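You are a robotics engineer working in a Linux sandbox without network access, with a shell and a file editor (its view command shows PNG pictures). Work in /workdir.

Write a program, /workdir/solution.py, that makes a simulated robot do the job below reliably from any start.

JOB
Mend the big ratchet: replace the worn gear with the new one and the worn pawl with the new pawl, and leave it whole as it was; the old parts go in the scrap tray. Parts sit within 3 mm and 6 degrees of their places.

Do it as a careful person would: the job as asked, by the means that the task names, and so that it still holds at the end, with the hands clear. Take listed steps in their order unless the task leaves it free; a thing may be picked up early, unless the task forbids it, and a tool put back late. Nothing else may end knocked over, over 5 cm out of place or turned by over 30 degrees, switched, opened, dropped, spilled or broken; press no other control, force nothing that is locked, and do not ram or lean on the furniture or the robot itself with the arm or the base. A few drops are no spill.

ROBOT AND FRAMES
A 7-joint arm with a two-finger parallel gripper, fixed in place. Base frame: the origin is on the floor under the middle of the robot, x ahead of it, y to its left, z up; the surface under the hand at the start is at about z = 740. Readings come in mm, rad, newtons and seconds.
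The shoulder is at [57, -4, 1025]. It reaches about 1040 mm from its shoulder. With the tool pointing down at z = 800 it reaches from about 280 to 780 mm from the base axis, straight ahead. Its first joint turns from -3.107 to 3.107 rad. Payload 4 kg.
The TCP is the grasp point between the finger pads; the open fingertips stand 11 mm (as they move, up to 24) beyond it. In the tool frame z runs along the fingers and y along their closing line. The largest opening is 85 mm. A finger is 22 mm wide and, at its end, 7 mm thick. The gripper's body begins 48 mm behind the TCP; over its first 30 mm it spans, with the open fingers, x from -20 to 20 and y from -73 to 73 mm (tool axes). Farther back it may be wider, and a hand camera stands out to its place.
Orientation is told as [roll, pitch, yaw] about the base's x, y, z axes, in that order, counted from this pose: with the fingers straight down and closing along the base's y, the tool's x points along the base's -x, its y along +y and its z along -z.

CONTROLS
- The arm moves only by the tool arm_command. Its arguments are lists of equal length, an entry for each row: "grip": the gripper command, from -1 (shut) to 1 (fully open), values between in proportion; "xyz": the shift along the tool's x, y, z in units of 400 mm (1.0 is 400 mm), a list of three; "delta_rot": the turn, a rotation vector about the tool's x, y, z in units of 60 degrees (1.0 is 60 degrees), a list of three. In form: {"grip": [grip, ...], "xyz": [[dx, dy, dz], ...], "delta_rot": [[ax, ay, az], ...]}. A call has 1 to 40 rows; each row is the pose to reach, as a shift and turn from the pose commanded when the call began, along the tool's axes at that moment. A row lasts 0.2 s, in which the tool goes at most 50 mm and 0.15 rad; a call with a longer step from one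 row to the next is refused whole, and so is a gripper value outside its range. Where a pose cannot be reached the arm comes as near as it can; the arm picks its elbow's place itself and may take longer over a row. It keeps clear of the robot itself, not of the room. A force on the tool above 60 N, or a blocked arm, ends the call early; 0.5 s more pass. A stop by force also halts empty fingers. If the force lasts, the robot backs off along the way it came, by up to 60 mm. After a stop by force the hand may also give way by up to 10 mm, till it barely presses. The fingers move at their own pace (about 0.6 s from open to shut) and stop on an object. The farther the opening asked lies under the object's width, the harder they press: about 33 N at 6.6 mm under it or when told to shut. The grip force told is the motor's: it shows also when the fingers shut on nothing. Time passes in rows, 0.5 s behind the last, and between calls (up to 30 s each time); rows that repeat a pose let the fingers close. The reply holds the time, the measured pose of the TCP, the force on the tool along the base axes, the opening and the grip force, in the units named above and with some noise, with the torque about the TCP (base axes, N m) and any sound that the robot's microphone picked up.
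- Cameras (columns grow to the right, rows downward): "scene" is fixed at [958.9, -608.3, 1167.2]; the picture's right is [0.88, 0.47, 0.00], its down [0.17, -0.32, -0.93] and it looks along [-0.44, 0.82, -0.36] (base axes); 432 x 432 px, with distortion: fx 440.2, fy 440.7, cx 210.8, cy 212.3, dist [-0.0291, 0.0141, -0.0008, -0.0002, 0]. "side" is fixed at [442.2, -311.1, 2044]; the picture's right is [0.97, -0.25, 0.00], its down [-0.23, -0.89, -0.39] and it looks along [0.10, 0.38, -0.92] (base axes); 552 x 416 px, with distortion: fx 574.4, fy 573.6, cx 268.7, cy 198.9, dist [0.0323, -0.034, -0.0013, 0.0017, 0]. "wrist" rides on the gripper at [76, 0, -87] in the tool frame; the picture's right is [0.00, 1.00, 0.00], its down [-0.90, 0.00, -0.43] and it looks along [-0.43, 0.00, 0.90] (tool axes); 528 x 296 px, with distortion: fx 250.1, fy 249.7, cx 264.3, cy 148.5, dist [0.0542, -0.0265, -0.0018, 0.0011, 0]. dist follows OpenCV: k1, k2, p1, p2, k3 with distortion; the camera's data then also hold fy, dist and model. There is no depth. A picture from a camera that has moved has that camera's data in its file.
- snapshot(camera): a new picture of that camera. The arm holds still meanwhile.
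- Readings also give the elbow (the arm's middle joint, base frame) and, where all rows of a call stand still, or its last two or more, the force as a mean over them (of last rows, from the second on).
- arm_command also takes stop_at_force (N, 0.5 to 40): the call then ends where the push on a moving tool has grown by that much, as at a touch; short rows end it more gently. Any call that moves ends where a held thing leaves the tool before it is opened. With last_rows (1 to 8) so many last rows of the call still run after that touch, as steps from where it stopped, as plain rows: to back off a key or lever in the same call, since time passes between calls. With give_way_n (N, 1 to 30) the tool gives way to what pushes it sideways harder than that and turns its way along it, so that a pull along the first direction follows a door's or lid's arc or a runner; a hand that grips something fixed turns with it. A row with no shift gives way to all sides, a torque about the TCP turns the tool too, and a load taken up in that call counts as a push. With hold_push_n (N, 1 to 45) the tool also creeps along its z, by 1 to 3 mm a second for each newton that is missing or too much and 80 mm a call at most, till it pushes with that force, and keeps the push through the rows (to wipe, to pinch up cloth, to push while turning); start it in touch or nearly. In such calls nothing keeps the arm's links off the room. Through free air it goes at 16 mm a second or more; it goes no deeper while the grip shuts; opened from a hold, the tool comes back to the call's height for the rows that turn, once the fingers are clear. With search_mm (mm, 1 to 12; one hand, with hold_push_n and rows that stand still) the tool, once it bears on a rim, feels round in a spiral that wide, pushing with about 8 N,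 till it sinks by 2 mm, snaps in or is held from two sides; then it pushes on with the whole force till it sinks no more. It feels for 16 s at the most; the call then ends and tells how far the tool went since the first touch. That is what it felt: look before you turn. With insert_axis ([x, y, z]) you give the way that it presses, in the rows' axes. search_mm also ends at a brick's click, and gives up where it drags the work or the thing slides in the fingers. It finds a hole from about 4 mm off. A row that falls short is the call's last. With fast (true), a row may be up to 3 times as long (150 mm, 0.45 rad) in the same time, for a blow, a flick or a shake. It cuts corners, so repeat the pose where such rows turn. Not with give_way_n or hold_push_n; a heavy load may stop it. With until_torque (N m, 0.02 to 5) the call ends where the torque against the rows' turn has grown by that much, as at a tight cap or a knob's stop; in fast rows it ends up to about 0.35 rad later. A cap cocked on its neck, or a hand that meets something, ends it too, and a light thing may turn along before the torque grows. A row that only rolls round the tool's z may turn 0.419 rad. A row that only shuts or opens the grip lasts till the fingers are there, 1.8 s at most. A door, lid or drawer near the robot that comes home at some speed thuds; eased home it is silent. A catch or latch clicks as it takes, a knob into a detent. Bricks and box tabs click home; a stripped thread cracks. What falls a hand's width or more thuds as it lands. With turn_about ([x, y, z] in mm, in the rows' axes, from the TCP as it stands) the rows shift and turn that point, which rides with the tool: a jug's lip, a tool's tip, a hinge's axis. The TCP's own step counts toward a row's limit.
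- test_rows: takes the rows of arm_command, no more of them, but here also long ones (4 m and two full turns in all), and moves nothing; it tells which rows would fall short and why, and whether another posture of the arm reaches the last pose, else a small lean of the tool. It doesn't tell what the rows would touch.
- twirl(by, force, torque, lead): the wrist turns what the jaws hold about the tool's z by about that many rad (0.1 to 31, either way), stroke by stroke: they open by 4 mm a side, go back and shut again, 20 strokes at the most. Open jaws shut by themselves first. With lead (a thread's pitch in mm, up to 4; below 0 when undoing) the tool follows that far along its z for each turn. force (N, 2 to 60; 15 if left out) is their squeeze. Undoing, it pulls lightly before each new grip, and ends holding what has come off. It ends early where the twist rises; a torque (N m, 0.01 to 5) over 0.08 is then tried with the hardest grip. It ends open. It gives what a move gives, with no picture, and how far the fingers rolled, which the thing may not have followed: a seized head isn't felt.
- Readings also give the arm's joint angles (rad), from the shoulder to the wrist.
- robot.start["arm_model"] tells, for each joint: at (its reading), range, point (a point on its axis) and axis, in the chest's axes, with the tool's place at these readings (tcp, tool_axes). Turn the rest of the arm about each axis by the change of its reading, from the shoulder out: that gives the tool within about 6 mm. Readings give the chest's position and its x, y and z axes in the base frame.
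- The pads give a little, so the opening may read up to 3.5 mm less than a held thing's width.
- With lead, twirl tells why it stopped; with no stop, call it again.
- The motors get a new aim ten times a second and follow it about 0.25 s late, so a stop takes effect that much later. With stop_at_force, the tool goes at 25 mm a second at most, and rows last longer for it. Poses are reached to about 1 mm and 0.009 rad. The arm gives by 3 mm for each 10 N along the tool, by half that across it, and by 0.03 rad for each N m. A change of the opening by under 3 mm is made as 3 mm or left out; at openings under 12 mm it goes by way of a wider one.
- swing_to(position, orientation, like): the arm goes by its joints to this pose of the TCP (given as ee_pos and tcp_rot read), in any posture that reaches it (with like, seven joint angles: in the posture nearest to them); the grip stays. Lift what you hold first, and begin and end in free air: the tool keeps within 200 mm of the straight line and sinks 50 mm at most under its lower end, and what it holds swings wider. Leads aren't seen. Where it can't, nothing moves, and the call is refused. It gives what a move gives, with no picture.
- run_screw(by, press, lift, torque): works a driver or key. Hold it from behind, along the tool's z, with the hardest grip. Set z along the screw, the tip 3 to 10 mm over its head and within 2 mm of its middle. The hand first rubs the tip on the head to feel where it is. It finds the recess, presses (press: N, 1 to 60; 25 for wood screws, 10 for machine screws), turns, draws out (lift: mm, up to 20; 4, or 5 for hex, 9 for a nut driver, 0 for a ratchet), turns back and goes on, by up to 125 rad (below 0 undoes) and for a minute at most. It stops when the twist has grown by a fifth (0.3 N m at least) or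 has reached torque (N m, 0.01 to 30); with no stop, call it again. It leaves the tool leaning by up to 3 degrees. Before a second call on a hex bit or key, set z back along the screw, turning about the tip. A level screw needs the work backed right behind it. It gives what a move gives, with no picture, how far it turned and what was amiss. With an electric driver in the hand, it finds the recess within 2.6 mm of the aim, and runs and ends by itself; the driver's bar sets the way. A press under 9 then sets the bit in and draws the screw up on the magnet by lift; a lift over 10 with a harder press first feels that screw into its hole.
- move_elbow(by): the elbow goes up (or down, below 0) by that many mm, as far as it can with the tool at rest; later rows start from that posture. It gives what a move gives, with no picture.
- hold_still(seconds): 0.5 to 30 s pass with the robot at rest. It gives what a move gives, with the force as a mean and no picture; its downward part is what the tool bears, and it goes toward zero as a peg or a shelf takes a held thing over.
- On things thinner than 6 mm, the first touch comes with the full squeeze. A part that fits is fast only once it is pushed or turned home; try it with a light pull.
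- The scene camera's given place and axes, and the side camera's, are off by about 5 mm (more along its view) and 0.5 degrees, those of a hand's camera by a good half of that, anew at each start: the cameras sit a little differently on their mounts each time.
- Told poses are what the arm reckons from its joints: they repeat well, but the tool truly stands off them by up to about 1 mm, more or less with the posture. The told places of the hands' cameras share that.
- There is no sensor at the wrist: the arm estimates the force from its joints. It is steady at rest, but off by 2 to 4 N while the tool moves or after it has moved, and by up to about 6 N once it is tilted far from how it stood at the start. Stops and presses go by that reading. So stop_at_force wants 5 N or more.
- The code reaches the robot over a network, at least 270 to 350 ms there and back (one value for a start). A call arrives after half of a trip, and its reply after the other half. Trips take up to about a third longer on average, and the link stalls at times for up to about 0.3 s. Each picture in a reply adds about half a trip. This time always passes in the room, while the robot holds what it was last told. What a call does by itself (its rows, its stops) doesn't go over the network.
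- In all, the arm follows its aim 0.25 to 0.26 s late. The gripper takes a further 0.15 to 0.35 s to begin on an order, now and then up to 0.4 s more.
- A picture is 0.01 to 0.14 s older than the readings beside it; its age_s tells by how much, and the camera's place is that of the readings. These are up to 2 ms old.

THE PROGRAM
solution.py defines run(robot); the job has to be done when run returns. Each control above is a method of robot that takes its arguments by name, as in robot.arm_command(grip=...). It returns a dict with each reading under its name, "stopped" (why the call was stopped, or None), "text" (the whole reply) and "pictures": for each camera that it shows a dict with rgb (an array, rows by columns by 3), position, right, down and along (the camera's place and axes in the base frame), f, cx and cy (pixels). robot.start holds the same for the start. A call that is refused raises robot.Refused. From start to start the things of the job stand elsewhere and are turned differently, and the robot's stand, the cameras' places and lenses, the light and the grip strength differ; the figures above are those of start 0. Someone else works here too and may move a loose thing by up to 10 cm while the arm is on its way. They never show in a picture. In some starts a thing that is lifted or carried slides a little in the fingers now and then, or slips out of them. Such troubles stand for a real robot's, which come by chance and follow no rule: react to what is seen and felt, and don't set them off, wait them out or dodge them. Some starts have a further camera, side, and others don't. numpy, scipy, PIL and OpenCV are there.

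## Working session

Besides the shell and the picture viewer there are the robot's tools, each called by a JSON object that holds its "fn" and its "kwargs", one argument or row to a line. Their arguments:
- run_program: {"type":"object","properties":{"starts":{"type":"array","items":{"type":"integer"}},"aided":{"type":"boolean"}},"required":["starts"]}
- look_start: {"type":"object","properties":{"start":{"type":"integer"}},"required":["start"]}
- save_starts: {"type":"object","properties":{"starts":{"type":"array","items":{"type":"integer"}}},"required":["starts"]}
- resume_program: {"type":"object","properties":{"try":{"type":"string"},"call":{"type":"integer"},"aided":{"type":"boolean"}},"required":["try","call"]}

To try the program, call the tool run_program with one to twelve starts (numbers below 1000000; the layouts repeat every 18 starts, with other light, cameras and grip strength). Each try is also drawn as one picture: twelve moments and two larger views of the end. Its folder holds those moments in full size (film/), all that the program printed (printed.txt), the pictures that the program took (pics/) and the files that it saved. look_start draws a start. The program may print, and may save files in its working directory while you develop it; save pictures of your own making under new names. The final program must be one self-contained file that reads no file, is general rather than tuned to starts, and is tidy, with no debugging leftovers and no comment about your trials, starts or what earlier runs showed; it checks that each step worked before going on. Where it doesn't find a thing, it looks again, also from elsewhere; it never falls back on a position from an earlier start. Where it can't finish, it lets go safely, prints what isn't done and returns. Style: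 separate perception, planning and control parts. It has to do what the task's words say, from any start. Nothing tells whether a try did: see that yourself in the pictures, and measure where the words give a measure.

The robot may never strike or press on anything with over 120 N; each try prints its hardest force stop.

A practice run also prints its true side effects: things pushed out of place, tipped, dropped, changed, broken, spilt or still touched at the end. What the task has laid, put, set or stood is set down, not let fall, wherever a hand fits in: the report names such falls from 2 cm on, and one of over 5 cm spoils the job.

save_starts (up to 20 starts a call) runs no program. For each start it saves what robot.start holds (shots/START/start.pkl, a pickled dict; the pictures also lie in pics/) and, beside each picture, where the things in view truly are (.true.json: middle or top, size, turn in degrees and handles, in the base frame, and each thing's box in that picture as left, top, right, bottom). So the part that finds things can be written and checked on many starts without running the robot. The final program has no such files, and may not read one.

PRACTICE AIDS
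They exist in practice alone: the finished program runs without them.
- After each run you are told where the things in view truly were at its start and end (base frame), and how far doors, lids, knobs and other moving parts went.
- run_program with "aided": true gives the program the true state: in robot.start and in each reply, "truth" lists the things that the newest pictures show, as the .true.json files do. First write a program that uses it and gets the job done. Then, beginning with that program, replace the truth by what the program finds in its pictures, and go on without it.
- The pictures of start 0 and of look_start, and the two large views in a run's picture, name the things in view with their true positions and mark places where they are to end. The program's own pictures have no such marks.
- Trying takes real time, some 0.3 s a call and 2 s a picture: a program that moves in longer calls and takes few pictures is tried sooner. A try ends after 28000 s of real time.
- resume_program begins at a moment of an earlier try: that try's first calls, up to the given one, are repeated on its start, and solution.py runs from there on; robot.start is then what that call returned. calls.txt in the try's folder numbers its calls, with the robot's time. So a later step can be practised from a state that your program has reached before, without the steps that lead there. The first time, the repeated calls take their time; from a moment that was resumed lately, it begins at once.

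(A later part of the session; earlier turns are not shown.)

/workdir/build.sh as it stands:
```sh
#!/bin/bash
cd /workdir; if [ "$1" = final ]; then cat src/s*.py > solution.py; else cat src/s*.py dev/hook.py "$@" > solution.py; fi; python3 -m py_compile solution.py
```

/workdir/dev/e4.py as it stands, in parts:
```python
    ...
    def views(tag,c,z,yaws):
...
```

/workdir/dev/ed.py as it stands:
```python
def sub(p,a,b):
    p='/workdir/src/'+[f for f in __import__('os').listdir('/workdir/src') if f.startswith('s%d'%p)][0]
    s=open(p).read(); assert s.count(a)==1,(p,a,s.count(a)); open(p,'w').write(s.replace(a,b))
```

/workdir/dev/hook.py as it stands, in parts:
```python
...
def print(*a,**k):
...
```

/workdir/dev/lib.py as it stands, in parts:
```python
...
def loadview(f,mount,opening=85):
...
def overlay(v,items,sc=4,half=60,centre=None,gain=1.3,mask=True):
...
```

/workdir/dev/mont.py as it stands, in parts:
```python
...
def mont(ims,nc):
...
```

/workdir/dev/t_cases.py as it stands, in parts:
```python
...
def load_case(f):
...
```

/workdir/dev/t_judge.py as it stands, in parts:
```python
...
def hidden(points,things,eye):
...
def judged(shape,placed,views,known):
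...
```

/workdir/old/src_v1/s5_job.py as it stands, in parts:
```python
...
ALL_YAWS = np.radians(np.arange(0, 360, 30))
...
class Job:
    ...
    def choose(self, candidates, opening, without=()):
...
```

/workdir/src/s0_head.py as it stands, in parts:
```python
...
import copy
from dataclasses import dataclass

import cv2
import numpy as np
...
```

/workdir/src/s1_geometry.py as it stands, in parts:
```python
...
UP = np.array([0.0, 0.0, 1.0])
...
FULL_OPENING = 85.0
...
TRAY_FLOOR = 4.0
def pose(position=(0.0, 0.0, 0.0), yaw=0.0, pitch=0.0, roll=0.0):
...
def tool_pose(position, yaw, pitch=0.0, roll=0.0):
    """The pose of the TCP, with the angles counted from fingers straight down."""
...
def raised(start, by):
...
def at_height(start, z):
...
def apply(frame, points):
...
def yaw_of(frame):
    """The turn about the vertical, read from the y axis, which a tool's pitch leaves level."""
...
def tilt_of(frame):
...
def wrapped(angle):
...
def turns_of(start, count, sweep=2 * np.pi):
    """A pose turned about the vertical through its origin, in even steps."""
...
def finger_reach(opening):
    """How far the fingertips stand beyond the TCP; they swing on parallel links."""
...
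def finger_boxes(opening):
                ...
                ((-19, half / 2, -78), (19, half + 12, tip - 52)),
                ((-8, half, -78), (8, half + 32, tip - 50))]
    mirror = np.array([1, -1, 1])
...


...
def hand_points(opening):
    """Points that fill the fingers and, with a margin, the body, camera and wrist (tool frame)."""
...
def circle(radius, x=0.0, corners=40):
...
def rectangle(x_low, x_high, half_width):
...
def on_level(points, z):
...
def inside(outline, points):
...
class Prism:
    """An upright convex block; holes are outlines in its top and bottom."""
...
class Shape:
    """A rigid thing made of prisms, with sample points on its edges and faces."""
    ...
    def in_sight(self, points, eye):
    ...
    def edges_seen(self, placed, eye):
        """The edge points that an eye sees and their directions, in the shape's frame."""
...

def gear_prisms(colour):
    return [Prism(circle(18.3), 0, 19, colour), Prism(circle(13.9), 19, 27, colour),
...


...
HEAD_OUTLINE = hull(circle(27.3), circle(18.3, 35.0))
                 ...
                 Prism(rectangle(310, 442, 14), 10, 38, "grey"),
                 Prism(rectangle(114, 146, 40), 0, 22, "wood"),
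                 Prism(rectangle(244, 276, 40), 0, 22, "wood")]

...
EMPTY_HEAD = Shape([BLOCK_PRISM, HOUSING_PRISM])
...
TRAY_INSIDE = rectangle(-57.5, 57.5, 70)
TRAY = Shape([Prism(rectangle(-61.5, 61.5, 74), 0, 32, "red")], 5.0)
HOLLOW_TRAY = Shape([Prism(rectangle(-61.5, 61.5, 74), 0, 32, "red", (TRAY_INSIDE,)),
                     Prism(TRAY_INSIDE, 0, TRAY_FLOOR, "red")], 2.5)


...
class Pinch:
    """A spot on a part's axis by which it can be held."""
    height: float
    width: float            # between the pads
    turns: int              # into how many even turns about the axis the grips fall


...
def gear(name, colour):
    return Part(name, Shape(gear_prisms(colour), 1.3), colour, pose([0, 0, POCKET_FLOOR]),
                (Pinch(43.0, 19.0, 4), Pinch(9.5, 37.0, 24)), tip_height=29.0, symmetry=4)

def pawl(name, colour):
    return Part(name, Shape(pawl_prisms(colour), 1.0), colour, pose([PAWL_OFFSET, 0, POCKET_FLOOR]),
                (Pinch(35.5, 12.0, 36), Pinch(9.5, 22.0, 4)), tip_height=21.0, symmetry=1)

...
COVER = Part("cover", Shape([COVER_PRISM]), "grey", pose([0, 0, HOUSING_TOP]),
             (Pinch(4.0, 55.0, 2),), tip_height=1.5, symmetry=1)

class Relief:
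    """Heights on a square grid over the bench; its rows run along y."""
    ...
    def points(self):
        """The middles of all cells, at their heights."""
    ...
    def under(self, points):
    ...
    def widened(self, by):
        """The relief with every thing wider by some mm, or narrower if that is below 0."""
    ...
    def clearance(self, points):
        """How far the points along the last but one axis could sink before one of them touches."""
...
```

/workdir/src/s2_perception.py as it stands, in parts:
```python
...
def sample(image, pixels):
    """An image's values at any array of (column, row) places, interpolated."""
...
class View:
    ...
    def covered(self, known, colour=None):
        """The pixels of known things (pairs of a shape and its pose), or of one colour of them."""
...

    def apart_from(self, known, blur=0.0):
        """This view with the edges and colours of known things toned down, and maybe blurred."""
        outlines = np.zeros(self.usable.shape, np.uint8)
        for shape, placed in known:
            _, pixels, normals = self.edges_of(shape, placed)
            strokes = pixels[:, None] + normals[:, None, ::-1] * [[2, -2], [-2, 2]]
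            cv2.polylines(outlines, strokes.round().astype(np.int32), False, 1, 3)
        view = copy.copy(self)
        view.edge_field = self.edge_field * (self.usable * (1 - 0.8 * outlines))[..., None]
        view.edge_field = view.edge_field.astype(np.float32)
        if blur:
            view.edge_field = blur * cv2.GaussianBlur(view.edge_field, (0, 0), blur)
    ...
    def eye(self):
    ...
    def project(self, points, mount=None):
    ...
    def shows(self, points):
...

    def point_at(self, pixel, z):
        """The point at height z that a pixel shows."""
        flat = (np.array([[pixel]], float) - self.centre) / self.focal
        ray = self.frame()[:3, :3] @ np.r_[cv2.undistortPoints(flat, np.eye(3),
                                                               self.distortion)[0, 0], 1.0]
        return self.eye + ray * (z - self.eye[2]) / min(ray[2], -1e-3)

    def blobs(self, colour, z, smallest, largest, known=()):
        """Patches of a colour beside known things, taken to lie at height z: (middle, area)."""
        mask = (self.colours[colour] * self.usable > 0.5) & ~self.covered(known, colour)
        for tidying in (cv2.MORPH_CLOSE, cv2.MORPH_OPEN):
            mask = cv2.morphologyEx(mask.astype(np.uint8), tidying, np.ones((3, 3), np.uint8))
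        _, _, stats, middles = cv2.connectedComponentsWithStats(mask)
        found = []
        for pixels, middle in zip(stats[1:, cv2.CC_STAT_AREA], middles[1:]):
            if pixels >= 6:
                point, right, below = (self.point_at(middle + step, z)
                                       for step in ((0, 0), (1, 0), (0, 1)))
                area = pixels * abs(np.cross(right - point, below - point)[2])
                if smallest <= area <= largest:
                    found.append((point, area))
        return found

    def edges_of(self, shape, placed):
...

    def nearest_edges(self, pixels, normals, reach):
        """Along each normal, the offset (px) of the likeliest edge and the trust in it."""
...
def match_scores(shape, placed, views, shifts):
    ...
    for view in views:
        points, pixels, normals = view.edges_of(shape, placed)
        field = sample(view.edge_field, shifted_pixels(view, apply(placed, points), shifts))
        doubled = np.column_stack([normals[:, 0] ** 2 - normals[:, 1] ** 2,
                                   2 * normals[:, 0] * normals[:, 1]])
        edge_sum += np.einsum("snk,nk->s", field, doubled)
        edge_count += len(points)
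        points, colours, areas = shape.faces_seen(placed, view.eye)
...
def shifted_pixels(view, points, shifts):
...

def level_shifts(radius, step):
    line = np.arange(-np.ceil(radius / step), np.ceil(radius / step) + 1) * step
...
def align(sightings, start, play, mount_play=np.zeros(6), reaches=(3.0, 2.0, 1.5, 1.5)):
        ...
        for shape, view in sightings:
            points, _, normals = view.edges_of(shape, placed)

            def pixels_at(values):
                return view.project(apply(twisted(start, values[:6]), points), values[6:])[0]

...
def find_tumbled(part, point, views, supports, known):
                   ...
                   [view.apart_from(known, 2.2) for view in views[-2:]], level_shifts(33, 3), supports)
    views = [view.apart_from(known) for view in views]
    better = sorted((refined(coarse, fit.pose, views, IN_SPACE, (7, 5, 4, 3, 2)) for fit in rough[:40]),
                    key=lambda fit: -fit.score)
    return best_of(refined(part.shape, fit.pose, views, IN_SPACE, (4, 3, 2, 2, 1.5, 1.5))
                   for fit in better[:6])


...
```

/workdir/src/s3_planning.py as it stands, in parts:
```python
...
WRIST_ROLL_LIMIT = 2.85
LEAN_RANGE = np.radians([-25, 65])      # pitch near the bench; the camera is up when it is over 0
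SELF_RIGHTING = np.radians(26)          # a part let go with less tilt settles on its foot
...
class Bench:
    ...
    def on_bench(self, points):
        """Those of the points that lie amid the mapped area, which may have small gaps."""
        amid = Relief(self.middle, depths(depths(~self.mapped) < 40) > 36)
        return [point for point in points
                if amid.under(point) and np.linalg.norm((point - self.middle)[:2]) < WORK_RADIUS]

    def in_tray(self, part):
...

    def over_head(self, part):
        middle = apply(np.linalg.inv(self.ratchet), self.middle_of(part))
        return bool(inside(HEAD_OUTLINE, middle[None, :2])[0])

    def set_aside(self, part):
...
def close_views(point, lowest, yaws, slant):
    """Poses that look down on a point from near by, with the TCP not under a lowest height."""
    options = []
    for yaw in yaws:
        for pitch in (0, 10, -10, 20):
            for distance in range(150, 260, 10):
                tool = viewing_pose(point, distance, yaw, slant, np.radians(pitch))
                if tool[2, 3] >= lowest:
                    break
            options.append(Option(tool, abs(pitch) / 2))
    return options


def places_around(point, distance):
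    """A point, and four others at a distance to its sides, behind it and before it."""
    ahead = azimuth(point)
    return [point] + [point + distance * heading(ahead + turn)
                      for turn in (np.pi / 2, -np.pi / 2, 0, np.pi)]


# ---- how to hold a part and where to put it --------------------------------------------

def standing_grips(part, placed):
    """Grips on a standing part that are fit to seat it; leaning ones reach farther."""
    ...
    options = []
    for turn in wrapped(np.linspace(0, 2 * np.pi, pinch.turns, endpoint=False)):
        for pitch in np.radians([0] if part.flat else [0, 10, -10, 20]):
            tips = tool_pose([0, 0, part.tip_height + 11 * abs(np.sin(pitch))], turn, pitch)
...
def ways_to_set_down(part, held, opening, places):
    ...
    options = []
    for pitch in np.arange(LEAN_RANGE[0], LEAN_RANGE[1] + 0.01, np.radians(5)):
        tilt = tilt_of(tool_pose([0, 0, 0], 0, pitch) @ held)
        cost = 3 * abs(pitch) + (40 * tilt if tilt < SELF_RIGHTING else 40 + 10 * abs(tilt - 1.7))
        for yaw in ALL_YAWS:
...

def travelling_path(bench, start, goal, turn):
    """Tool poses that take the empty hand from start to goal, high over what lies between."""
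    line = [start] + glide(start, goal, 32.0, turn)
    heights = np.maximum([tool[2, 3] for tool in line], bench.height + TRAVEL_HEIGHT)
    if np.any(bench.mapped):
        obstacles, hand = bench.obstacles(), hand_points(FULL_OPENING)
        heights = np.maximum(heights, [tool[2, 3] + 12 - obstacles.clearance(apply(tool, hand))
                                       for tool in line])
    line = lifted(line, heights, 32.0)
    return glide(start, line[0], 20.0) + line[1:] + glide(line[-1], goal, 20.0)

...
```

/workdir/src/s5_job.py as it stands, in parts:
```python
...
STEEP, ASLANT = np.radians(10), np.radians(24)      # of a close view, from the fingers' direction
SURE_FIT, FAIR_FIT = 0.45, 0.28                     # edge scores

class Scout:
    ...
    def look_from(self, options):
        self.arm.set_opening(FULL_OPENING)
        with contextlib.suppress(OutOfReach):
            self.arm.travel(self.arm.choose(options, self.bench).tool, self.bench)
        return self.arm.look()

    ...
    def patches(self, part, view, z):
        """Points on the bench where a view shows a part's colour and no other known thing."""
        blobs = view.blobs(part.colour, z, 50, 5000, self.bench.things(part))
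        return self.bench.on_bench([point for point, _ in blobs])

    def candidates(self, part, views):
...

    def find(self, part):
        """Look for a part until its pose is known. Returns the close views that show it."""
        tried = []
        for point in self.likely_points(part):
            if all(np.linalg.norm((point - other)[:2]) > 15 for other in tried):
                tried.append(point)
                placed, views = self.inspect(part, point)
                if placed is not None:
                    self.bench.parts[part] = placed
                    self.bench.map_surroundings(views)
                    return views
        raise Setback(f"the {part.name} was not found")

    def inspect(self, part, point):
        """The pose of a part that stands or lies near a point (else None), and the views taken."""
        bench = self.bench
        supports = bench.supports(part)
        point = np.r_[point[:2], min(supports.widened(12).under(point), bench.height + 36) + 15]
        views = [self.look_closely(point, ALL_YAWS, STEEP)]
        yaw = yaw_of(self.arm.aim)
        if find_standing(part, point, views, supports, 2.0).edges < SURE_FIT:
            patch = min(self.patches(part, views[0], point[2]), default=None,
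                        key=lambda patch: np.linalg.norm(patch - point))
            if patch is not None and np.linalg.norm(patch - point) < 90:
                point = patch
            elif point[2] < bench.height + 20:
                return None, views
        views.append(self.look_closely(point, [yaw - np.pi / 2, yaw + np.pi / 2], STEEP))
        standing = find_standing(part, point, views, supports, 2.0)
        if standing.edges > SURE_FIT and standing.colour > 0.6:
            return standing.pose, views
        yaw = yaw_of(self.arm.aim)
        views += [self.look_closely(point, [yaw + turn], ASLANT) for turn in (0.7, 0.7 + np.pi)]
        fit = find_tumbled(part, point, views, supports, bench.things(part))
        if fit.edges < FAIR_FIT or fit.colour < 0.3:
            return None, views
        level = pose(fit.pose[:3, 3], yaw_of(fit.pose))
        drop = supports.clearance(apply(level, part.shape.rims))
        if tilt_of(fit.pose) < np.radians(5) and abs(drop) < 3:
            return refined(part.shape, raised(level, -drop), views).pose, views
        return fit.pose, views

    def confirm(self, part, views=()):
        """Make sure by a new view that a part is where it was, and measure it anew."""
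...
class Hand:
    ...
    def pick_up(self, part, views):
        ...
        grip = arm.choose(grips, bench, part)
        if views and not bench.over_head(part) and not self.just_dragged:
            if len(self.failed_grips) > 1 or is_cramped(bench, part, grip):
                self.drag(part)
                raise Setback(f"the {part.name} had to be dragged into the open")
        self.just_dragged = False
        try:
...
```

```bash
cd /workdir && cut -c1-200 runs/020_start34/log.txt | sed -n 5,12p;  python3 dev/mont.py /tmp/a.png 3 0.9 - runs/020_start34/v0{07,26,28,52}.pkl runs/020_start37/v0{68,75}.pkl; cut -c1-130 runs/020_start37/log.txt | sed -n 14,50p
```

```text
#22 t65 grasped cover 54.8 lean 0
#22 t65 >>> FAULT cover 13 19
#23 t69 EVENT ratchet cover since #22: [550.0, 235.0, 780.0] -> [508.0, 85.0, 744.0] tool d[-54. -77.  58.] tilt 0->0 z [740.0, 748.0]
#23 t69   !  ['heard: pop'] [496.5, 187.0, 820.0] 80.3 [0.0, -2.2, 0.1]
#24 t70 >>> Setback: dropped on purpose
#26 t73 standing cover 1 [502.2 194.2 743.6] y-30.0 t0.0 e0.13 c0.00 ERR [  5.5 102.7   3.6] TRUE y6.0 t0
#28 t77 cands cover [655.0 605.1 739.6] y-112.9 t0.0 e0.61 c0.91 | [356.8 154.3 739.6] y-26.4 t0.0 e0.32 c0.46 | [672.6 141.8 774.6] y148.2 t0.0 e0.18 c0.21 | ERR [ 1.419e+02  5.081e+02 -4.000e-01] TR
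#29 t86 EVENT leaflet since #28: [849.0, 422.0, 873.0] -> [857.0, 435.0, 873.0] tool d[429. 117. -32.] tilt 0->0 z [740.0, 1005.0]
#47 t112 >>> FAULT worn pawl 17 21
#48 t117 EVENT worn pawl since #47: [563.0, 293.0, 779.0] -> [486.0, 336.0, 750.0] tool d[-62. -45.  38.] tilt 0->90 z [736.0, 764
#49 t118 >>> Setback: dropped on purpose
#53 t126 standing worn pawl 1 [437.9 399.4 743.2] y50.7 t0.0 e0.09 c0.00 ERR [-48.6  62.7  14.7] TRUE y-30.0 t90
#55 t131 standing worn pawl 2 [495.6 347.3 739.2] y62.5 t0.0 e0.21 c0.68 ERR [ 9.2 10.6 10.7] TRUE y-30.0 t90
#60 t143 tumbled worn pawl [497.4 354.7 748.5] y-115.8 t89.5 e0.54 c0.87 ERR [-0.   0.5 -1.2] TRUE y-30.0 t90 8s
#63 t160 EVENT worn pawl since #62: [486.0, 336.0, 750.0] -> [472.0, 330.0, 749.0] tool d[-28.  13.  -8.] tilt 90->97 z [733.0, 76
#64 t162 >>> Setback: the worn pawl had to be dragged into the open
#68 t170 standing worn pawl 1 [463.2 319.8 739.2] y-46.3 t0.0 e0.37 c0.36 ERR [-10.4 -10.7  10.7] TRUE y-29.0 t90
#70 t175 standing worn pawl 2 [478.3 341.1 739.2] y-126.3 t0.0 e0.26 c0.90 ERR [ 5.8 10.8 10.7] TRUE y-29.0 t90
#75 t188 tumbled worn pawl [484.7 350.4 748.3] y-99.7 t87.8 e0.49 c0.91 ERR [ 0.3  1.1 -0.8] TRUE y-29.0 t90 8s
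#77 t200 confirm worn pawl [484.5 350.6 749.1] y-107.6 t88.4 e0.56 ERR [ 0.3  1.2 -0.2] TRUE y-29.0 t90
#81 t209 >>> Setback: the fingers met something on the way to the worn pawl
#85 t219 standing worn pawl 1 [480.3 342.4 739.2] y132.2 t0.0 e0.27 c0.81 ERR [ 7.8 10.8 10.7] TRUE y-29.0 t90
#87 t224 standing worn pawl 2 [478.3 340.7 739.2] y-126.1 t0.0 e0.23 c0.91 ERR [ 5.8 10.4 10.7] TRUE y-29.0 t90
#92 t236 tumbled worn pawl [484.8 350.3 749.3] y-130.3 t90.6 e0.44 c0.88 ERR [ 0.4  1.  -0.9] TRUE y-29.0 t90 8s
#96 t256 >>> Setback: the worn pawl had to be dragged into the open
#102 t265 standing worn pawl 1 [446.9 310.5 743.2] y-118.6 t0.0 e0.36 c0.95 ERR [ 5.3 10.2 14.7] TRUE y-29.0 t90
#105 t272 standing worn pawl 2 [448.5 309.6 739.2] y-120.4 t0.0 e0.32 c0.89 ERR [ 6.9  9.3 10.7] TRUE y-29.0 t90
#112 t286 tumbled worn pawl [453.6 319.5 748.8] y-111.7 t89.4 e0.51 c0.89 ERR [ 0.3  0.2 -0.9] TRUE y-29.0 t90 9s
#115 t303 confirm worn pawl [453.7 319.5 749.7] y-121.2 t90.1 e0.60 ERR [ 0.4  0.2 -0.3] TRUE y-29.0 t90
#122 t316 >>> Setback: the fingers met something on the way to the worn pawl
#127 t325 standing worn pawl 1 [447.0 313.3 739.2] y-40.8 t0.0 e0.38 c0.89 ERR [ 4.4 12.9 10.7] TRUE y-29.0 t90
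#129 t330 standing worn pawl 2 [450.2 311.8 739.2] y-29.5 t0.0 e0.31 c0.86 ERR [ 7.5 11.2 10.7] TRUE y-29.0 t90
#135 t343 tumbled worn pawl [453.7 319.4 748.1] y-98.4 t87.6 e0.48 c0.90 ERR [ 0.4  0.1 -0.9] TRUE y-29.0 t90 8s
#139 t363 >>> Setback: the worn pawl had to be dragged into the open
#145 t374 standing worn pawl 1 [485.7 337.2 739.2] y-42.1 t0.0 e0.48 c0.01 ERR [43.1 36.8 10.7] TRUE y-29.0 t90
#148 t380 standing worn pawl 2 [484.4 338.6 739.2] y-44.6 t0.0 e0.33 c0.01 ERR [41.8 38.2 10.7] TRUE y-29.0 t90
#155 t394 tumbled worn pawl [444.6 303.8 749.2] y41.7 t87.8 e0.28 c0.59 ERR [12.6 21.9  0.1] TRUE y-29.0 t90 7s
#158 t407 cands worn pawl [449.6 310.5 739.2] y-17.6 t0.0 e0.36 c0.91 | ERR [ 6.9  9.8 10.7] TRUE y-29.0 t90
#161 t411 standing worn pawl 1 [448.8 310.2 739.2] y-118.4 t0.0 e0.35 c0.94 ERR [ 7.2  9.9 10.7] TRUE y-29.0 t90
#164 t418 standing worn pawl 2 [449.0 310.0 739.2] y-119.7 t0.0 e0.32 c0.88 ERR [ 7.4  9.7 10.7] TRUE y-29.0 t90
#171 t432 tumbled worn pawl [453.9 320.0 748.6] y55.9 t89.0 e0.49 c0.86 ERR [ 0.7  0.6 -1.2] TRUE y-29.0 t90 8s
#174 t446 confirm worn pawl [453.8 320.2 749.1] y56.6 t89.3 e0.41 ERR [ 0.7  0.7 -0.8] TRUE y-29.0 t90
#183 t461 >>> Setback: the fingers met something on the way to the worn pawl
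#188 t472 standing worn pawl 1 [451.0 311.8 739.2] y-37.2 t0.0 e0.32 c0.84 ERR [ 8.3 11.3 10.7] TRUE y-29.0 t90
#191 t478 standing worn pawl 2 [448.3 310.2 739.2] y-123.4 t0.0 e0.28 c0.91 ERR [ 6.8  9.9 10.7] TRUE y-29.0 t90Traceback (most recent call last):
  File "/workdir/dev/mont.py", line 16, in <module>
    im=load(f)
  File "/workdir/dev/mont.py", line 4, in load
    r=pickle.load(open(f,'rb')); return list(r['pictures'].values())[0]['rgb'][...,::-1]
                  ~~~~^^^^^^^^
FileNotFoundError: [Errno 2] No such file or directory: 'runs/020_start34/v007.pkl'
```

View /tmp/a.png

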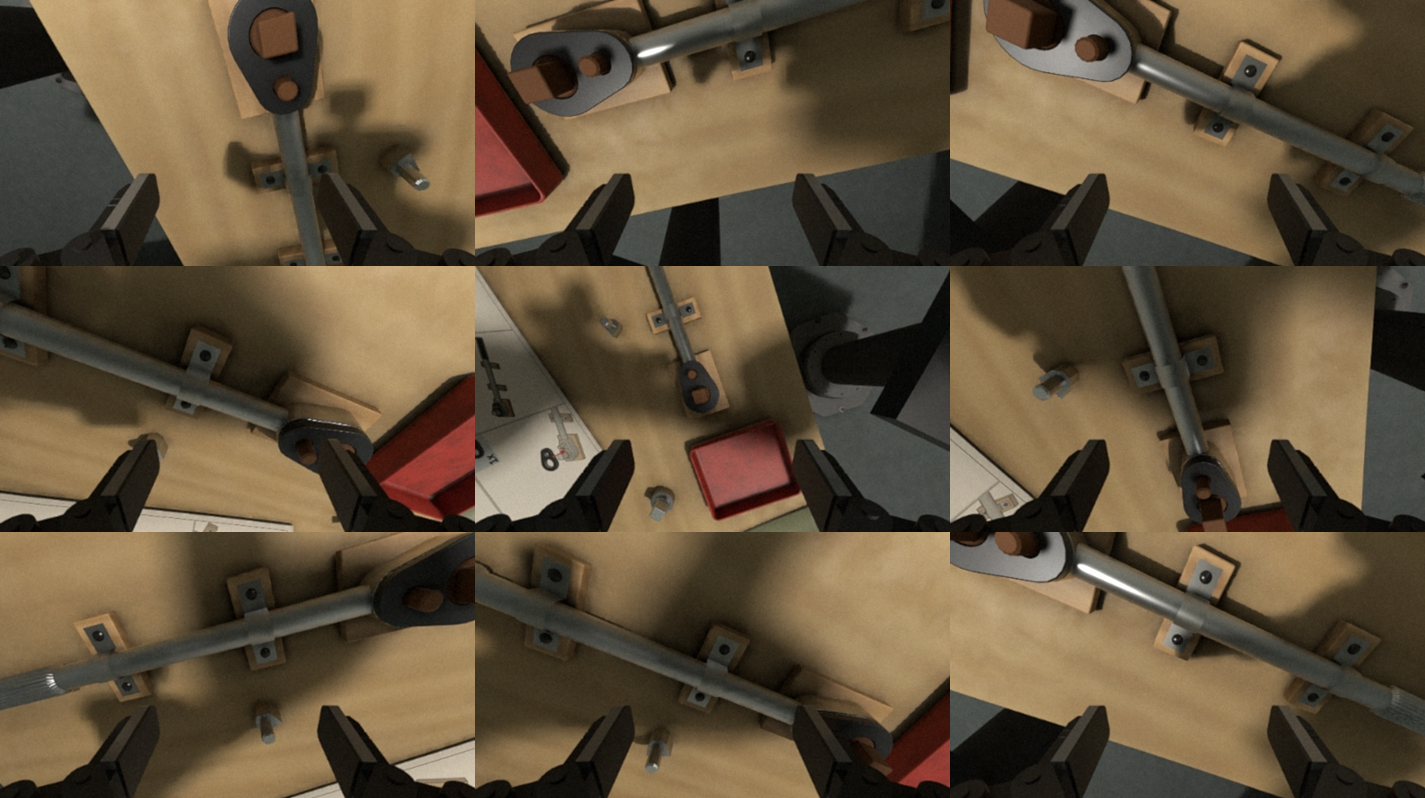

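```bash
cd /workdir && cat > dev/t_map2.py <<'E'
exec(open('/workdir/dev/t_cases.py').read().split("if __name__")[0])
d=sys.argv[1]; c,part,views,b=load_case(sorted(glob.glob(d+'/case*.pkl'))[0]); mount=views[0].mount
fs=sorted(glob.glob(d+'/v*.pkl')); wide=[loadview(f,mount) for f in fs[:3]]
b.map_surroundings(wide)
ims=[]
for n in sys.argv[2:]:
    v=loadview('%s/v%s.pkl'%(d,n),mount); im=(255*(v.rgb[...,::-1]/255.)**.7).astype(np.uint8).copy()
    P=b.ground().points(); edge=b.mapped&~ndimage.binary_erosion(b.mapped)
    px,ah=v.project(P[edge])
    for p in px[ah].round().astype(int): cv2.circle(im,tuple(p),0,(0,255,0),-1)
    for p,a in v.blobs(part.colour,b.height+20,50,5000,b.things(part)):
        q=v.project(p[None])[0][0].round().astype(int); cv2.circle(im,tuple(q),4,(0,0,255) if b.on_bench([p]) else (255,0,0),1)
    ims.append(im)
cv2.imwrite('/tmp/a.png',mont(ims,2))
E
ls runs/020_start34/v0[0-5]*.pkl | xargs -n1 basename | tr '\n' ' '; python3 dev/t_map2.py runs/020_start34 026 028 052 004
```

```text
v004.pkl v006.pkl v008.pkl v010.pkl v012.pkl v014.pkl v026.pkl v028.pkl v030.pkl v032.pkl v034.pkl v036.pkl v038.pkl v041.pkl v043.pkl v045.pkl v047.pkl v050.pkl v052.pkl v054.pkl v056.pkl v058.pkl 
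```

View /tmp/a.png

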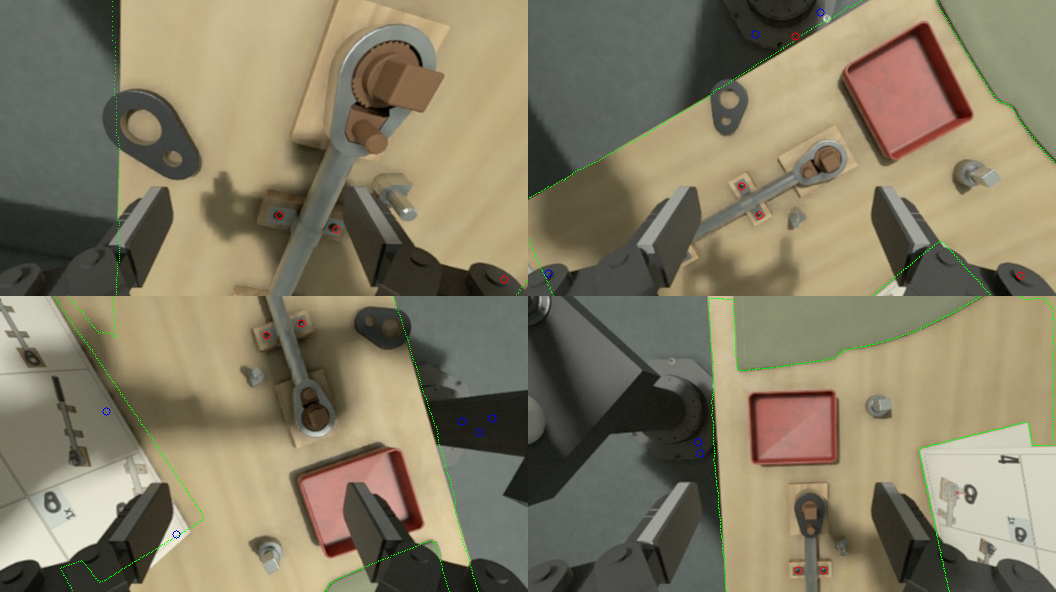

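```bash
cd /workdir && cat > /tmp/x.py <<'E'
exec(open('/workdir/dev/t_cases.py').read().split("if __name__")[0])
ims=[]
v=loadview('runs/020_start34/v028.pkl',np.zeros(6)); ims.append(overlay(v,[],sc=1,half=None,gain=2))
for n in (60,75,135):
    c,part,views,b=load_case('runs/020_start37/case%03d.pkl'%n)
    items=[(part.shape,c['fit']),(HOLLOW_TRAY,b.tray),(EMPTY_HEAD,b.ratchet)]
    ims.append(overlay(views[1],items,sc=2,half=74,gain=1.6))
    if n==135: ims.append(overlay(views[0],items,sc=2,half=74,gain=1.6))
cv2.imwrite('/tmp/a.png',np.vstack([np.hstack(ims[:2]),np.pad(np.hstack(ims[2:]),((0,0),(0,0),(0,0)))[:,:824]]))
E
python3 /tmp/x.py; sed -n '76,82p;113,123p' runs/020_start37/joints.txt | sed -E 's/ \[[^]]*\]//' | cut -c1-150
```

```text
sed: can't read runs/020_start37/joints.txt: No such file or directory
```

View /tmp/a.png

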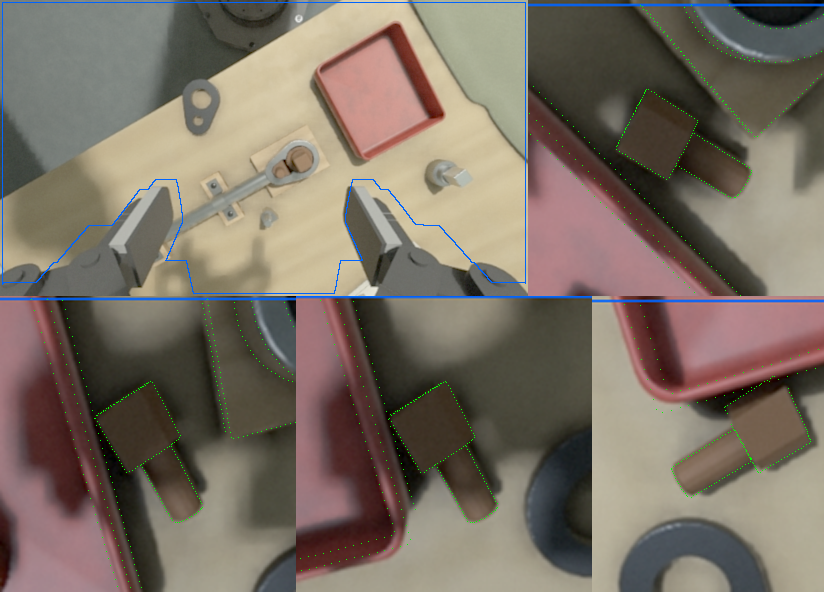

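```bash
cd /workdir && cp -r src src_v2 && cat > /tmp/e.py <<'E'
exec(open('/workdir/dev/ed.py').read())
# geometry
sub(1,'''                ((-8, half, -78), (8, half + 32, tip - 50))]''','''                ((-20, half, -78), (20, half + 32, tip - 50))]''')
sub(1,'''                 Prism(rectangle(114, 146, 40), 0, 22, "wood"),
                 Prism(rectangle(244, 276, 40), 0, 22, "wood")]''','''                 Prism(rectangle(114, 146, 40), 0, 22, "grey"),
                 Prism(rectangle(244, 276, 40), 0, 22, "grey")]''')
sub(1,'''HOLLOW_TRAY = Shape([Prism(rectangle(-61.5, 61.5, 74), 0, 32, "red", (TRAY_INSIDE,)),
                     Prism(TRAY_INSIDE, 0, TRAY_FLOOR, "red")], 2.5)
''','''HOLLOW_TRAY = Shape([Prism(rectangle(-61.5, 61.5, 2) + [0, y], 0, 32, "red") for y in (-72, 72)]
                    + [Prism(rectangle(x - 2, x + 2, 70), 0, 32, "red") for x in (-59.5, 59.5)]
                    + [Prism(TRAY_INSIDE, 0, TRAY_FLOOR, "red")], 2.5)
''')
sub(1,'''    """A spot on a part's axis by which it can be held."""
    height: float
    width: float            # between the pads
    turns: int              # into how many even turns about the axis the grips fall
''','''    """A spot by which a part can be held."""
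    frames: list            # tool poses in the part's frame, with the spot as their origin
    width: float            # between the pads
    swivel: int = 180       # degrees by which the hand may pitch about the closing line


def across(height, width, turns, swivel=180):
    return Pinch(turns_of(tool_pose(height * UP, 0), turns), width, swivel)


def lengthwise(length):
    return Pinch([tool_pose(length / 2 * UP, 0, roll=side * np.pi / 2) for side in (1, -1)], length)
''')
sub(1,'''(Pinch(43.0, 19.0, 4), Pinch(9.5, 37.0, 24)), tip_height=29.0, symmetry=4)''','''(across(43.0, 19.0, 4, 110), across(9.5, 37.0, 24), lengthwise(50.0)),
                tip_height=29.0, symmetry=4)''')
sub(1,'''(Pinch(35.5, 12.0, 36), Pinch(9.5, 22.0, 4)), tip_height=21.0, symmetry=1)''','''(across(35.5, 12.0, 36, 110), across(9.5, 22.0, 4), lengthwise(43.0)),
                tip_height=21.0, symmetry=1)''')
sub(1,'''(Pinch(4.0, 55.0, 2),)''','''(across(4.0, 55.0, 2),)''')
sub(1,'''def gear_prisms(colour):''','''def hidden(points, things, eye):
    """Which points are hidden from an eye by things (pairs of a shape and its pose)."""
    inverses = [(shape, np.linalg.inv(placed)) for shape, placed in things]
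    return ~np.all([shape.in_sight(apply(inverse, points), apply(inverse, eye))
                    for shape, inverse in inverses], axis=0)


def gear_prisms(colour):''')
# perception
sub(2,'''    def apart_from(self, known, blur=0.0):
        """This view with the edges and colours of known things toned down, and maybe blurred."""
        outlines = np.zeros(self.usable.shape, np.uint8)
        for shape, placed in known:
            _, pixels, normals = self.edges_of(shape, placed)
            strokes = pixels[:, None] + normals[:, None, ::-1] * [[2, -2], [-2, 2]]
            cv2.polylines(outlines, strokes.round().astype(np.int32), False, 1, 3)
        view = copy.copy(self)
        view.edge_field = self.edge_field * (self.usable * (1 - 0.8 * outlines))[..., None]
        view.edge_field = view.edge_field.astype(np.float32)
''','''    def traced(self, pixels, normals):
        """A mask of the lines that run through these edge points."""
        mask = np.zeros(self.usable.shape, np.uint8)
        strokes = pixels[:, None] + normals[:, None, ::-1] * [[2, -2], [-2, 2]]
        cv2.polylines(mask, strokes.round().astype(np.int32), False, 1, 2)
        return mask.astype(np.float32)

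    def apart_from(self, known, blur=0.0):
        """This view with the edges and colours of known things toned down, and maybe blurred."""
        view = copy.copy(self)
        outlines = self.traced(*self.edges_of_all(known)[1:])
        view.edge_field = self.edge_field * (self.usable * (1 - 0.8 * outlines))[..., None]
''')
sub(2,'''    def point_at(self, pixel, z):
        """The point at height z that a pixel shows."""
        flat = (np.array([[pixel]], float) - self.centre) / self.focal
        ray = self.frame()[:3, :3] @ np.r_[cv2.undistortPoints(flat, np.eye(3),
                                                               self.distortion)[0, 0], 1.0]
        return self.eye + ray * (z - self.eye[2]) / min(ray[2], -1e-3)

    def blobs(self, colour, z, smallest, largest, known=()):
        """Patches of a colour beside known things, taken to lie at height z: (middle, area)."""
        mask = (self.colours[colour] * self.usable > 0.5) & ~self.covered(known, colour)
''','''    def plane(self, z):
        """For each pixel, the point at height z that it shows."""
        rows, columns = self.usable.shape
        flat = (np.dstack(np.meshgrid(range(columns), range(rows))) - self.centre) / self.focal
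        flat = cv2.undistortPoints(flat.reshape(-1, 1, 2), np.eye(3), self.distortion)[:, 0]
        rays = (on_level(flat, 1) @ self.frame()[:3, :3].T).reshape(rows, columns, 3)
        return self.eye + rays * (z - self.eye[2]) / np.minimum(rays[..., 2:], -1e-3)

    def blobs(self, colour, z, smallest, largest, among=True):
        """Patches of a colour among some pixels, taken to lie at height z: (middle, area)."""
        mask = (self.colours[colour] * self.usable > 0.5) & among
''')
sub(2,'''        found = []
        for pixels, middle in zip(stats[1:, cv2.CC_STAT_AREA], middles[1:]):
            if pixels >= 6:
                point, right, below = (self.point_at(middle + step, z)
                                       for step in ((0, 0), (1, 0), (0, 1)))
                area = pixels * abs(np.cross(right - point, below - point)[2])
                if smallest <= area <= largest:
                    found.append((point, area))
        return found
''','''        plane = self.plane(z)
        pixel_areas = np.abs(np.cross(*np.gradient(plane, axis=(0, 1)))[..., 2])
        columns, rows = middles[1:].round().astype(int).T
        areas = stats[1:, cv2.CC_STAT_AREA] * pixel_areas[rows, columns]
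        return [(point, area) for point, area in zip(plane[rows, columns], areas)
                if smallest <= area <= largest]
''')
sub(2,'''    def nearest_edges(self, pixels, normals, reach):''','''    def edges_of_all(self, things):
        """The edge points that things do not hide from each other: base frame, pixels, normals."""
        edges = [(self.edges_of(shape, placed), placed) for shape, placed in things]
        points, pixels, normals = (np.vstack(part) for part in zip(
            *[(apply(placed, points), pixels, normals) for (points, pixels, normals), placed in edges]))
        seen = ~hidden(points, things, self.eye)
        return points[seen], pixels[seen], normals[seen]

    def edge_strengths(self, pixels, normals):
        """How clearly an edge with its normal shows at each pixel (-1 to 1)."""
        x, y = normals.T
        return np.sum(sample(self.edge_field, pixels) * np.column_stack([x * x - y * y, 2 * x * y]), -1)

    def nearest_edges(self, pixels, normals, reach):''')
sub(2,'''        points, pixels, normals = view.edges_of(shape, placed)
        field = sample(view.edge_field, shifted_pixels(view, apply(placed, points), shifts))
        doubled = np.column_stack([normals[:, 0] ** 2 - normals[:, 1] ** 2,
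                                   2 * normals[:, 0] * normals[:, 1]])
        edge_sum += np.einsum("snk,nk->s", field, doubled)
''','''        points, _, normals = view.edges_of(shape, placed)
        pixels = shifted_pixels(view, apply(placed, points), shifts)
        edge_sum += view.edge_strengths(pixels, normals).sum(1)
''')
sub(2,'''def level_shifts(radius, step):''','''def judged(shape, placed, views, known):
    """Rate a pose amid known things.

    Edges that those hide or share tell nothing. Their own edges count against the pose
    where they show although the shape would hide them.
    """
    evidence = telling = total = 0.0
    for view in views:
        points, pixels, normals = view.edges_of(shape, placed)
        others, other_pixels, other_normals = view.edges_of_all(known)
        behind = hidden(others, [(shape, placed)], view.eye)
        shared = sample(view.traced(other_pixels[~behind], other_normals[~behind]), pixels) > 0.5
        own = ~shared & ~hidden(apply(placed, points), known, view.eye)
        behind &= sample(view.traced(pixels, normals), other_pixels) < 0.1
        evidence += (view.edge_strengths(pixels, normals)[own].sum()
                     - view.edge_strengths(other_pixels, other_normals)[behind].sum())
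        telling += own.sum()
        total += len(shape.edges_seen(placed, view.eye)[0])
    return Fit(placed, evidence / max(telling, 0.4 * total), rated(shape, placed, views).colour)


def level_shifts(radius, step):''')
sub(2,'''    views = [view.apart_from(known) for view in views]
    better = sorted((refined(coarse, fit.pose, views, IN_SPACE, (7, 5, 4, 3, 2)) for fit in rough[:40]),
                    key=lambda fit: -fit.score)
    return best_of(refined(part.shape, fit.pose, views, IN_SPACE, (4, 3, 2, 2, 1.5, 1.5))
                   for fit in better[:6])
''','''    toned = [view.apart_from(known) for view in views]
    better = sorted((refined(coarse, fit.pose, toned, IN_SPACE, (7, 5, 4, 3, 2)) for fit in rough[:40]),
                    key=lambda fit: -fit.score)
    fine = [refined(part.shape, fit.pose, views, IN_SPACE, (4, 3, 2, 2, 1.5, 1.5)) for fit in better[:8]]
    return best_of(judged(part.shape, fit.pose, views, known) for fit in fine)
''')
# planning
sub(3,'''        """Those of the points that lie amid the mapped area, which may have small gaps."""
        amid = Relief(self.middle, depths(depths(~self.mapped) < 40) > 36)
        return [point for point in points
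                if amid.under(point) and np.linalg.norm((point - self.middle)[:2]) < WORK_RADIUS]
''','''        """Which points lie amid the mapped area, which may have small gaps."""
        amid = Relief(self.middle, depths(depths(~self.mapped) < 40) > 43).under(points) > 0
        return amid & (np.linalg.norm((points - self.middle)[..., :2], axis=-1) < WORK_RADIUS)
''')
sub(3,'''    def over_head(self, part):
        middle = apply(np.linalg.inv(self.ratchet), self.middle_of(part))
        return bool(inside(HEAD_OUTLINE, middle[None, :2])[0])
''','''    def over_head(self, point):
        return bool(inside(HEAD_OUTLINE, apply(np.linalg.inv(self.ratchet), [point])[:, :2])[0])
''')
sub(3,'''LEAN_RANGE = np.radians([-25, 65])      # pitch near the bench; the camera is up when it is over 0''',
'''PITCHES = np.radians(range(-25, 66, 5))     # near the bench; the camera is up at those over 0''')
sub(3,'''    for turn in wrapped(np.linspace(0, 2 * np.pi, pinch.turns, endpoint=False)):
''','''    for turn in map(yaw_of, pinch.frames):
''')
sub(3,'''    options = []
    for rank, pinch in enumerate(part.pinches):
        pitches = np.radians(np.arange(-180, 180, 10) if rank else np.arange(-110, 111, 10))
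        for turn in np.linspace(0, 2 * np.pi, pinch.turns, endpoint=False):
            for pitch in pitches:
                spot = placed @ tool_pose([0, 0, pinch.height], turn, pitch)
                lean = np.pi - tilt_of(spot)
                tilt_left = abs(pitch - np.clip(pitch, *LEAN_RANGE))
                if lean > np.radians(45):
                    continue
                for depth in (2.5, 1.0) if part.flat else (10.0, 7.0, 4.0, 2.0):
                    cost = (6 * lean + 20 * abs(spot[2, 1]) - 0.7 * depth + 15 * rank
                            + (15 * tilt_left if tilt_left < SELF_RIGHTING else 25))
                    options.append(Option(drawn_back(spot, finger_reach(pinch.width) - depth),
                                          cost + 7, pinch.width + FINGER_ROOM))
    return options


def is_cramped(bench, part, grip):
    return bench.obstacles(part).clearance(apply(grip.tool, hand_points(grip.opening))) < -1
''','''    depths_beyond = (2.5, 1.0) if part.flat else (10.0, 7.0, 4.0, 2.0)
    options = []
    for rank, pinch in enumerate(part.pinches):
        for frame, pitch in product(pinch.frames, range(-pinch.swivel, pinch.swivel + 1, 10)):
            spot = placed @ frame @ pose(pitch=np.radians(pitch))
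            lean = np.pi - tilt_of(spot)
            if lean > np.radians(45):
                continue
            tilt_left = tilts_when_pitched(np.linalg.inv(spot) @ placed).min()
            cost = (7 + 6 * lean + 20 * abs(spot[2, 1]) + 15 * min(rank, 1)
                    + (15 * tilt_left if tilt_left < SELF_RIGHTING else 25))
            for depth, side in product(depths_beyond, (0, -5, 5) if rank else (0,)):
                options.append(Option(spot @ pose([side, 0, depth - finger_reach(pinch.width)]),
                                      cost - 0.7 * depth + abs(side), pinch.width + FINGER_ROOM))
    return options


def tilts_when_pitched(held):
    """The tilt of a held part at each of the hand's pitches."""
    return np.arccos(np.clip(np.sin(PITCHES) * held[0, 2] - np.cos(PITCHES) * held[2, 2], -1, 1))


def is_cramped(bench, part, grip):
    hand = apply(grip.tool, hand_points(grip.opening))
    return bench.relief(part).widened(2).clearance(hand) < -1
''')
sub(3,'''    for pitch in np.arange(LEAN_RANGE[0], LEAN_RANGE[1] + 0.01, np.radians(5)):
        tilt = tilt_of(tool_pose([0, 0, 0], 0, pitch) @ held)
''','''    for pitch, tilt in zip(PITCHES, tilts_when_pitched(held)):
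''')
sub(3,'''def travelling_path(bench, start, goal, turn):
    """Tool poses that take the empty hand from start to goal, high over what lies between."""
    line = [start] + glide(start, goal, 32.0, turn)
    heights = np.maximum([tool[2, 3] for tool in line], bench.height + TRAVEL_HEIGHT)
    if np.any(bench.mapped):
        obstacles, hand = bench.obstacles(), hand_points(FULL_OPENING)
        heights = np.maximum(heights, [tool[2, 3] + 12 - obstacles.clearance(apply(tool, hand))
                                       for tool in line])
    line = lifted(line, heights, 32.0)
''','''def clear_heights(bench, tools):
    """For each tool pose its height, or a greater one if the open hand needs that."""
    heights = np.array([tool[2, 3] for tool in tools])
    if not np.any(bench.mapped):
        return heights
    hands = np.array([apply(tool, hand_points(FULL_OPENING)) for tool in tools])
    return heights + np.maximum(12 - bench.obstacles().clearance(hands), 0)


def travelling_path(bench, start, goal, turn):
    """Tool poses that take the empty hand from start to goal, high over what lies between."""
    line = [start] + glide(start, goal, 32.0, turn)
    line = lifted(line, np.maximum(clear_heights(bench, line), bench.height + TRAVEL_HEIGHT), 32.0)
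''')
sub(0,'''from dataclasses import dataclass
''','''from dataclasses import dataclass
from itertools import product
''')
# job
sub(5,'''SURE_FIT, FAIR_FIT = 0.45, 0.28   ''','''SURE_FIT, FAIR_FIT = 0.45, 0.3    ''')
sub(5,'''        with contextlib.suppress(OutOfReach):
            self.arm.travel(self.arm.choose(options, self.bench).tool, self.bench)
''','''        tool = self.arm.choose(options, self.bench).tool
        with contextlib.suppress(OutOfReach):
            self.arm.travel(at_height(tool, clear_heights(self.bench, [tool])[0]), self.bench)
''')
sub(5,'''        blobs = view.blobs(part.colour, z, 50, 5000, self.bench.things(part))
        return self.bench.on_bench([point for point, _ in blobs])
''','''        among = (self.bench.on_bench(view.plane(self.bench.height))
                 & ~view.covered(self.bench.things(part), part.colour))
        return [point for point, _ in view.blobs(part.colour, z, 300 if part.flat else 50, 5000, among)]
''')
s=open('/workdir/src/s5_job.py').read()
a=s.index('    def find(self, part):'); b=s.index('    def confirm(self, part, views=()):')
s=s[:a]+'''    def find(self, part):
        """Look for a part until its pose is known. Returns the close views that show it.

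        A fit that is not sure has to stay the best while some other places are looked at.
        """
        tried, findings = [], []
        for count, point in enumerate(self.likely_points(part)):
            if all(np.linalg.norm((point - other)[:2]) > 15 for other in tried):
                tried.append(point)
                findings.append(self.inspect(part, point))
            fit, views = max(findings, key=lambda finding: finding[0].edges * (finding[0].colour > 0.4))
            if fit.edges > max(SURE_FIT - 0.03 * count, FAIR_FIT) and fit.colour > 0.4:
                self.bench.parts[part] = fit.pose
                self.bench.map_surroundings(views)
                return views
        raise Setback(f"the {part.name} was not found")

    def standing_fit(self, part, point, views):
        """The better fit of a part as standing near a point and as being in its seat."""
        bench = self.bench
        fits = (find_standing(part, point, views, bench.supports(part), 2.0),
                refined(part.shape, bench.seat_of(part), views))
        return best_of(judged(part.shape, fit.pose, views, bench.things(part)) for fit in fits)

    def inspect(self, part, point):
        """The best fit of a part that stands or lies near a point, and the views taken."""
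        bench = self.bench
        supports = bench.supports(part)
        point = np.r_[point[:2], min(supports.widened(12).under(point), bench.height + 36) + 15]
        views = [self.look_closely(point, ALL_YAWS, STEEP)]
        yaw = yaw_of(self.arm.aim)
        if not bench.over_head(point) and self.standing_fit(part, point, views).edges < SURE_FIT:
            patch = min(self.patches(part, views[0], point[2]), default=None,
                        key=lambda patch: np.linalg.norm(patch - point))
            if patch is not None and np.linalg.norm(patch - point) < 90:
                point = patch
            elif point[2] < bench.height + 20:
                return Fit(pose(point), 0.0, 0.0), views
        views.append(self.look_closely(point, [yaw - np.pi / 2, yaw + np.pi / 2], STEEP))
        fit = self.standing_fit(part, point, views)
        if fit.edges > SURE_FIT and fit.colour > 0.6:
            return fit, views
        yaw = yaw_of(self.arm.aim)
        views += [self.look_closely(point, [yaw + turn], ASLANT) for turn in (0.7, 0.7 + np.pi)]
        fit = find_tumbled(part, point, views, supports, bench.things(part))
        level = pose(fit.pose[:3, 3], yaw_of(fit.pose))
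        drop = supports.clearance(apply(level, part.shape.rims))
        if tilt_of(fit.pose) < np.radians(5) and abs(drop) < 3:
            fit.pose = refined(part.shape, raised(level, -drop), views).pose
        return fit, views

'''+s[b:]
open('/workdir/src/s5_job.py','w').write(s)
sub(5,'''        if views and not bench.over_head(part) and not self.just_dragged:
            if len(self.failed_grips) > 1 or is_cramped(bench, part, grip):
                self.drag(part)
                raise Setback(f"the {part.name} had to be dragged into the open")
''','''        may_drag = views and not bench.over_head(bench.middle_of(part)) and not self.just_dragged
        if not grip or may_drag and (len(self.failed_grips) > 1 or is_cramped(bench, part, grip)):
            self.drag(part)
            raise Setback(f"the {part.name} had to be dragged into the open")
''')
E
python3 /tmp/e.py && ./build.sh && python3 - <<'E'
exec(open('/workdir/dev/lib.py').read())
h=pose([1,2,3],.3,.7,-.4)
print(np.abs(tilts_when_pitched(h)-[tilt_of(tool_pose([0,0,0],0,p)@h) for p in PITCHES]).max())
E
python3 dev/t_map2.py runs/020_start34 026 028 2>&1 | tail -1
```

```text
4.440892098500626e-16
ValueError: setting an array element with a sequence. The requested array has an inhomogeneous shape after 2 dimensions. The detected shape was (6, 2) + inhomogeneous part.
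```

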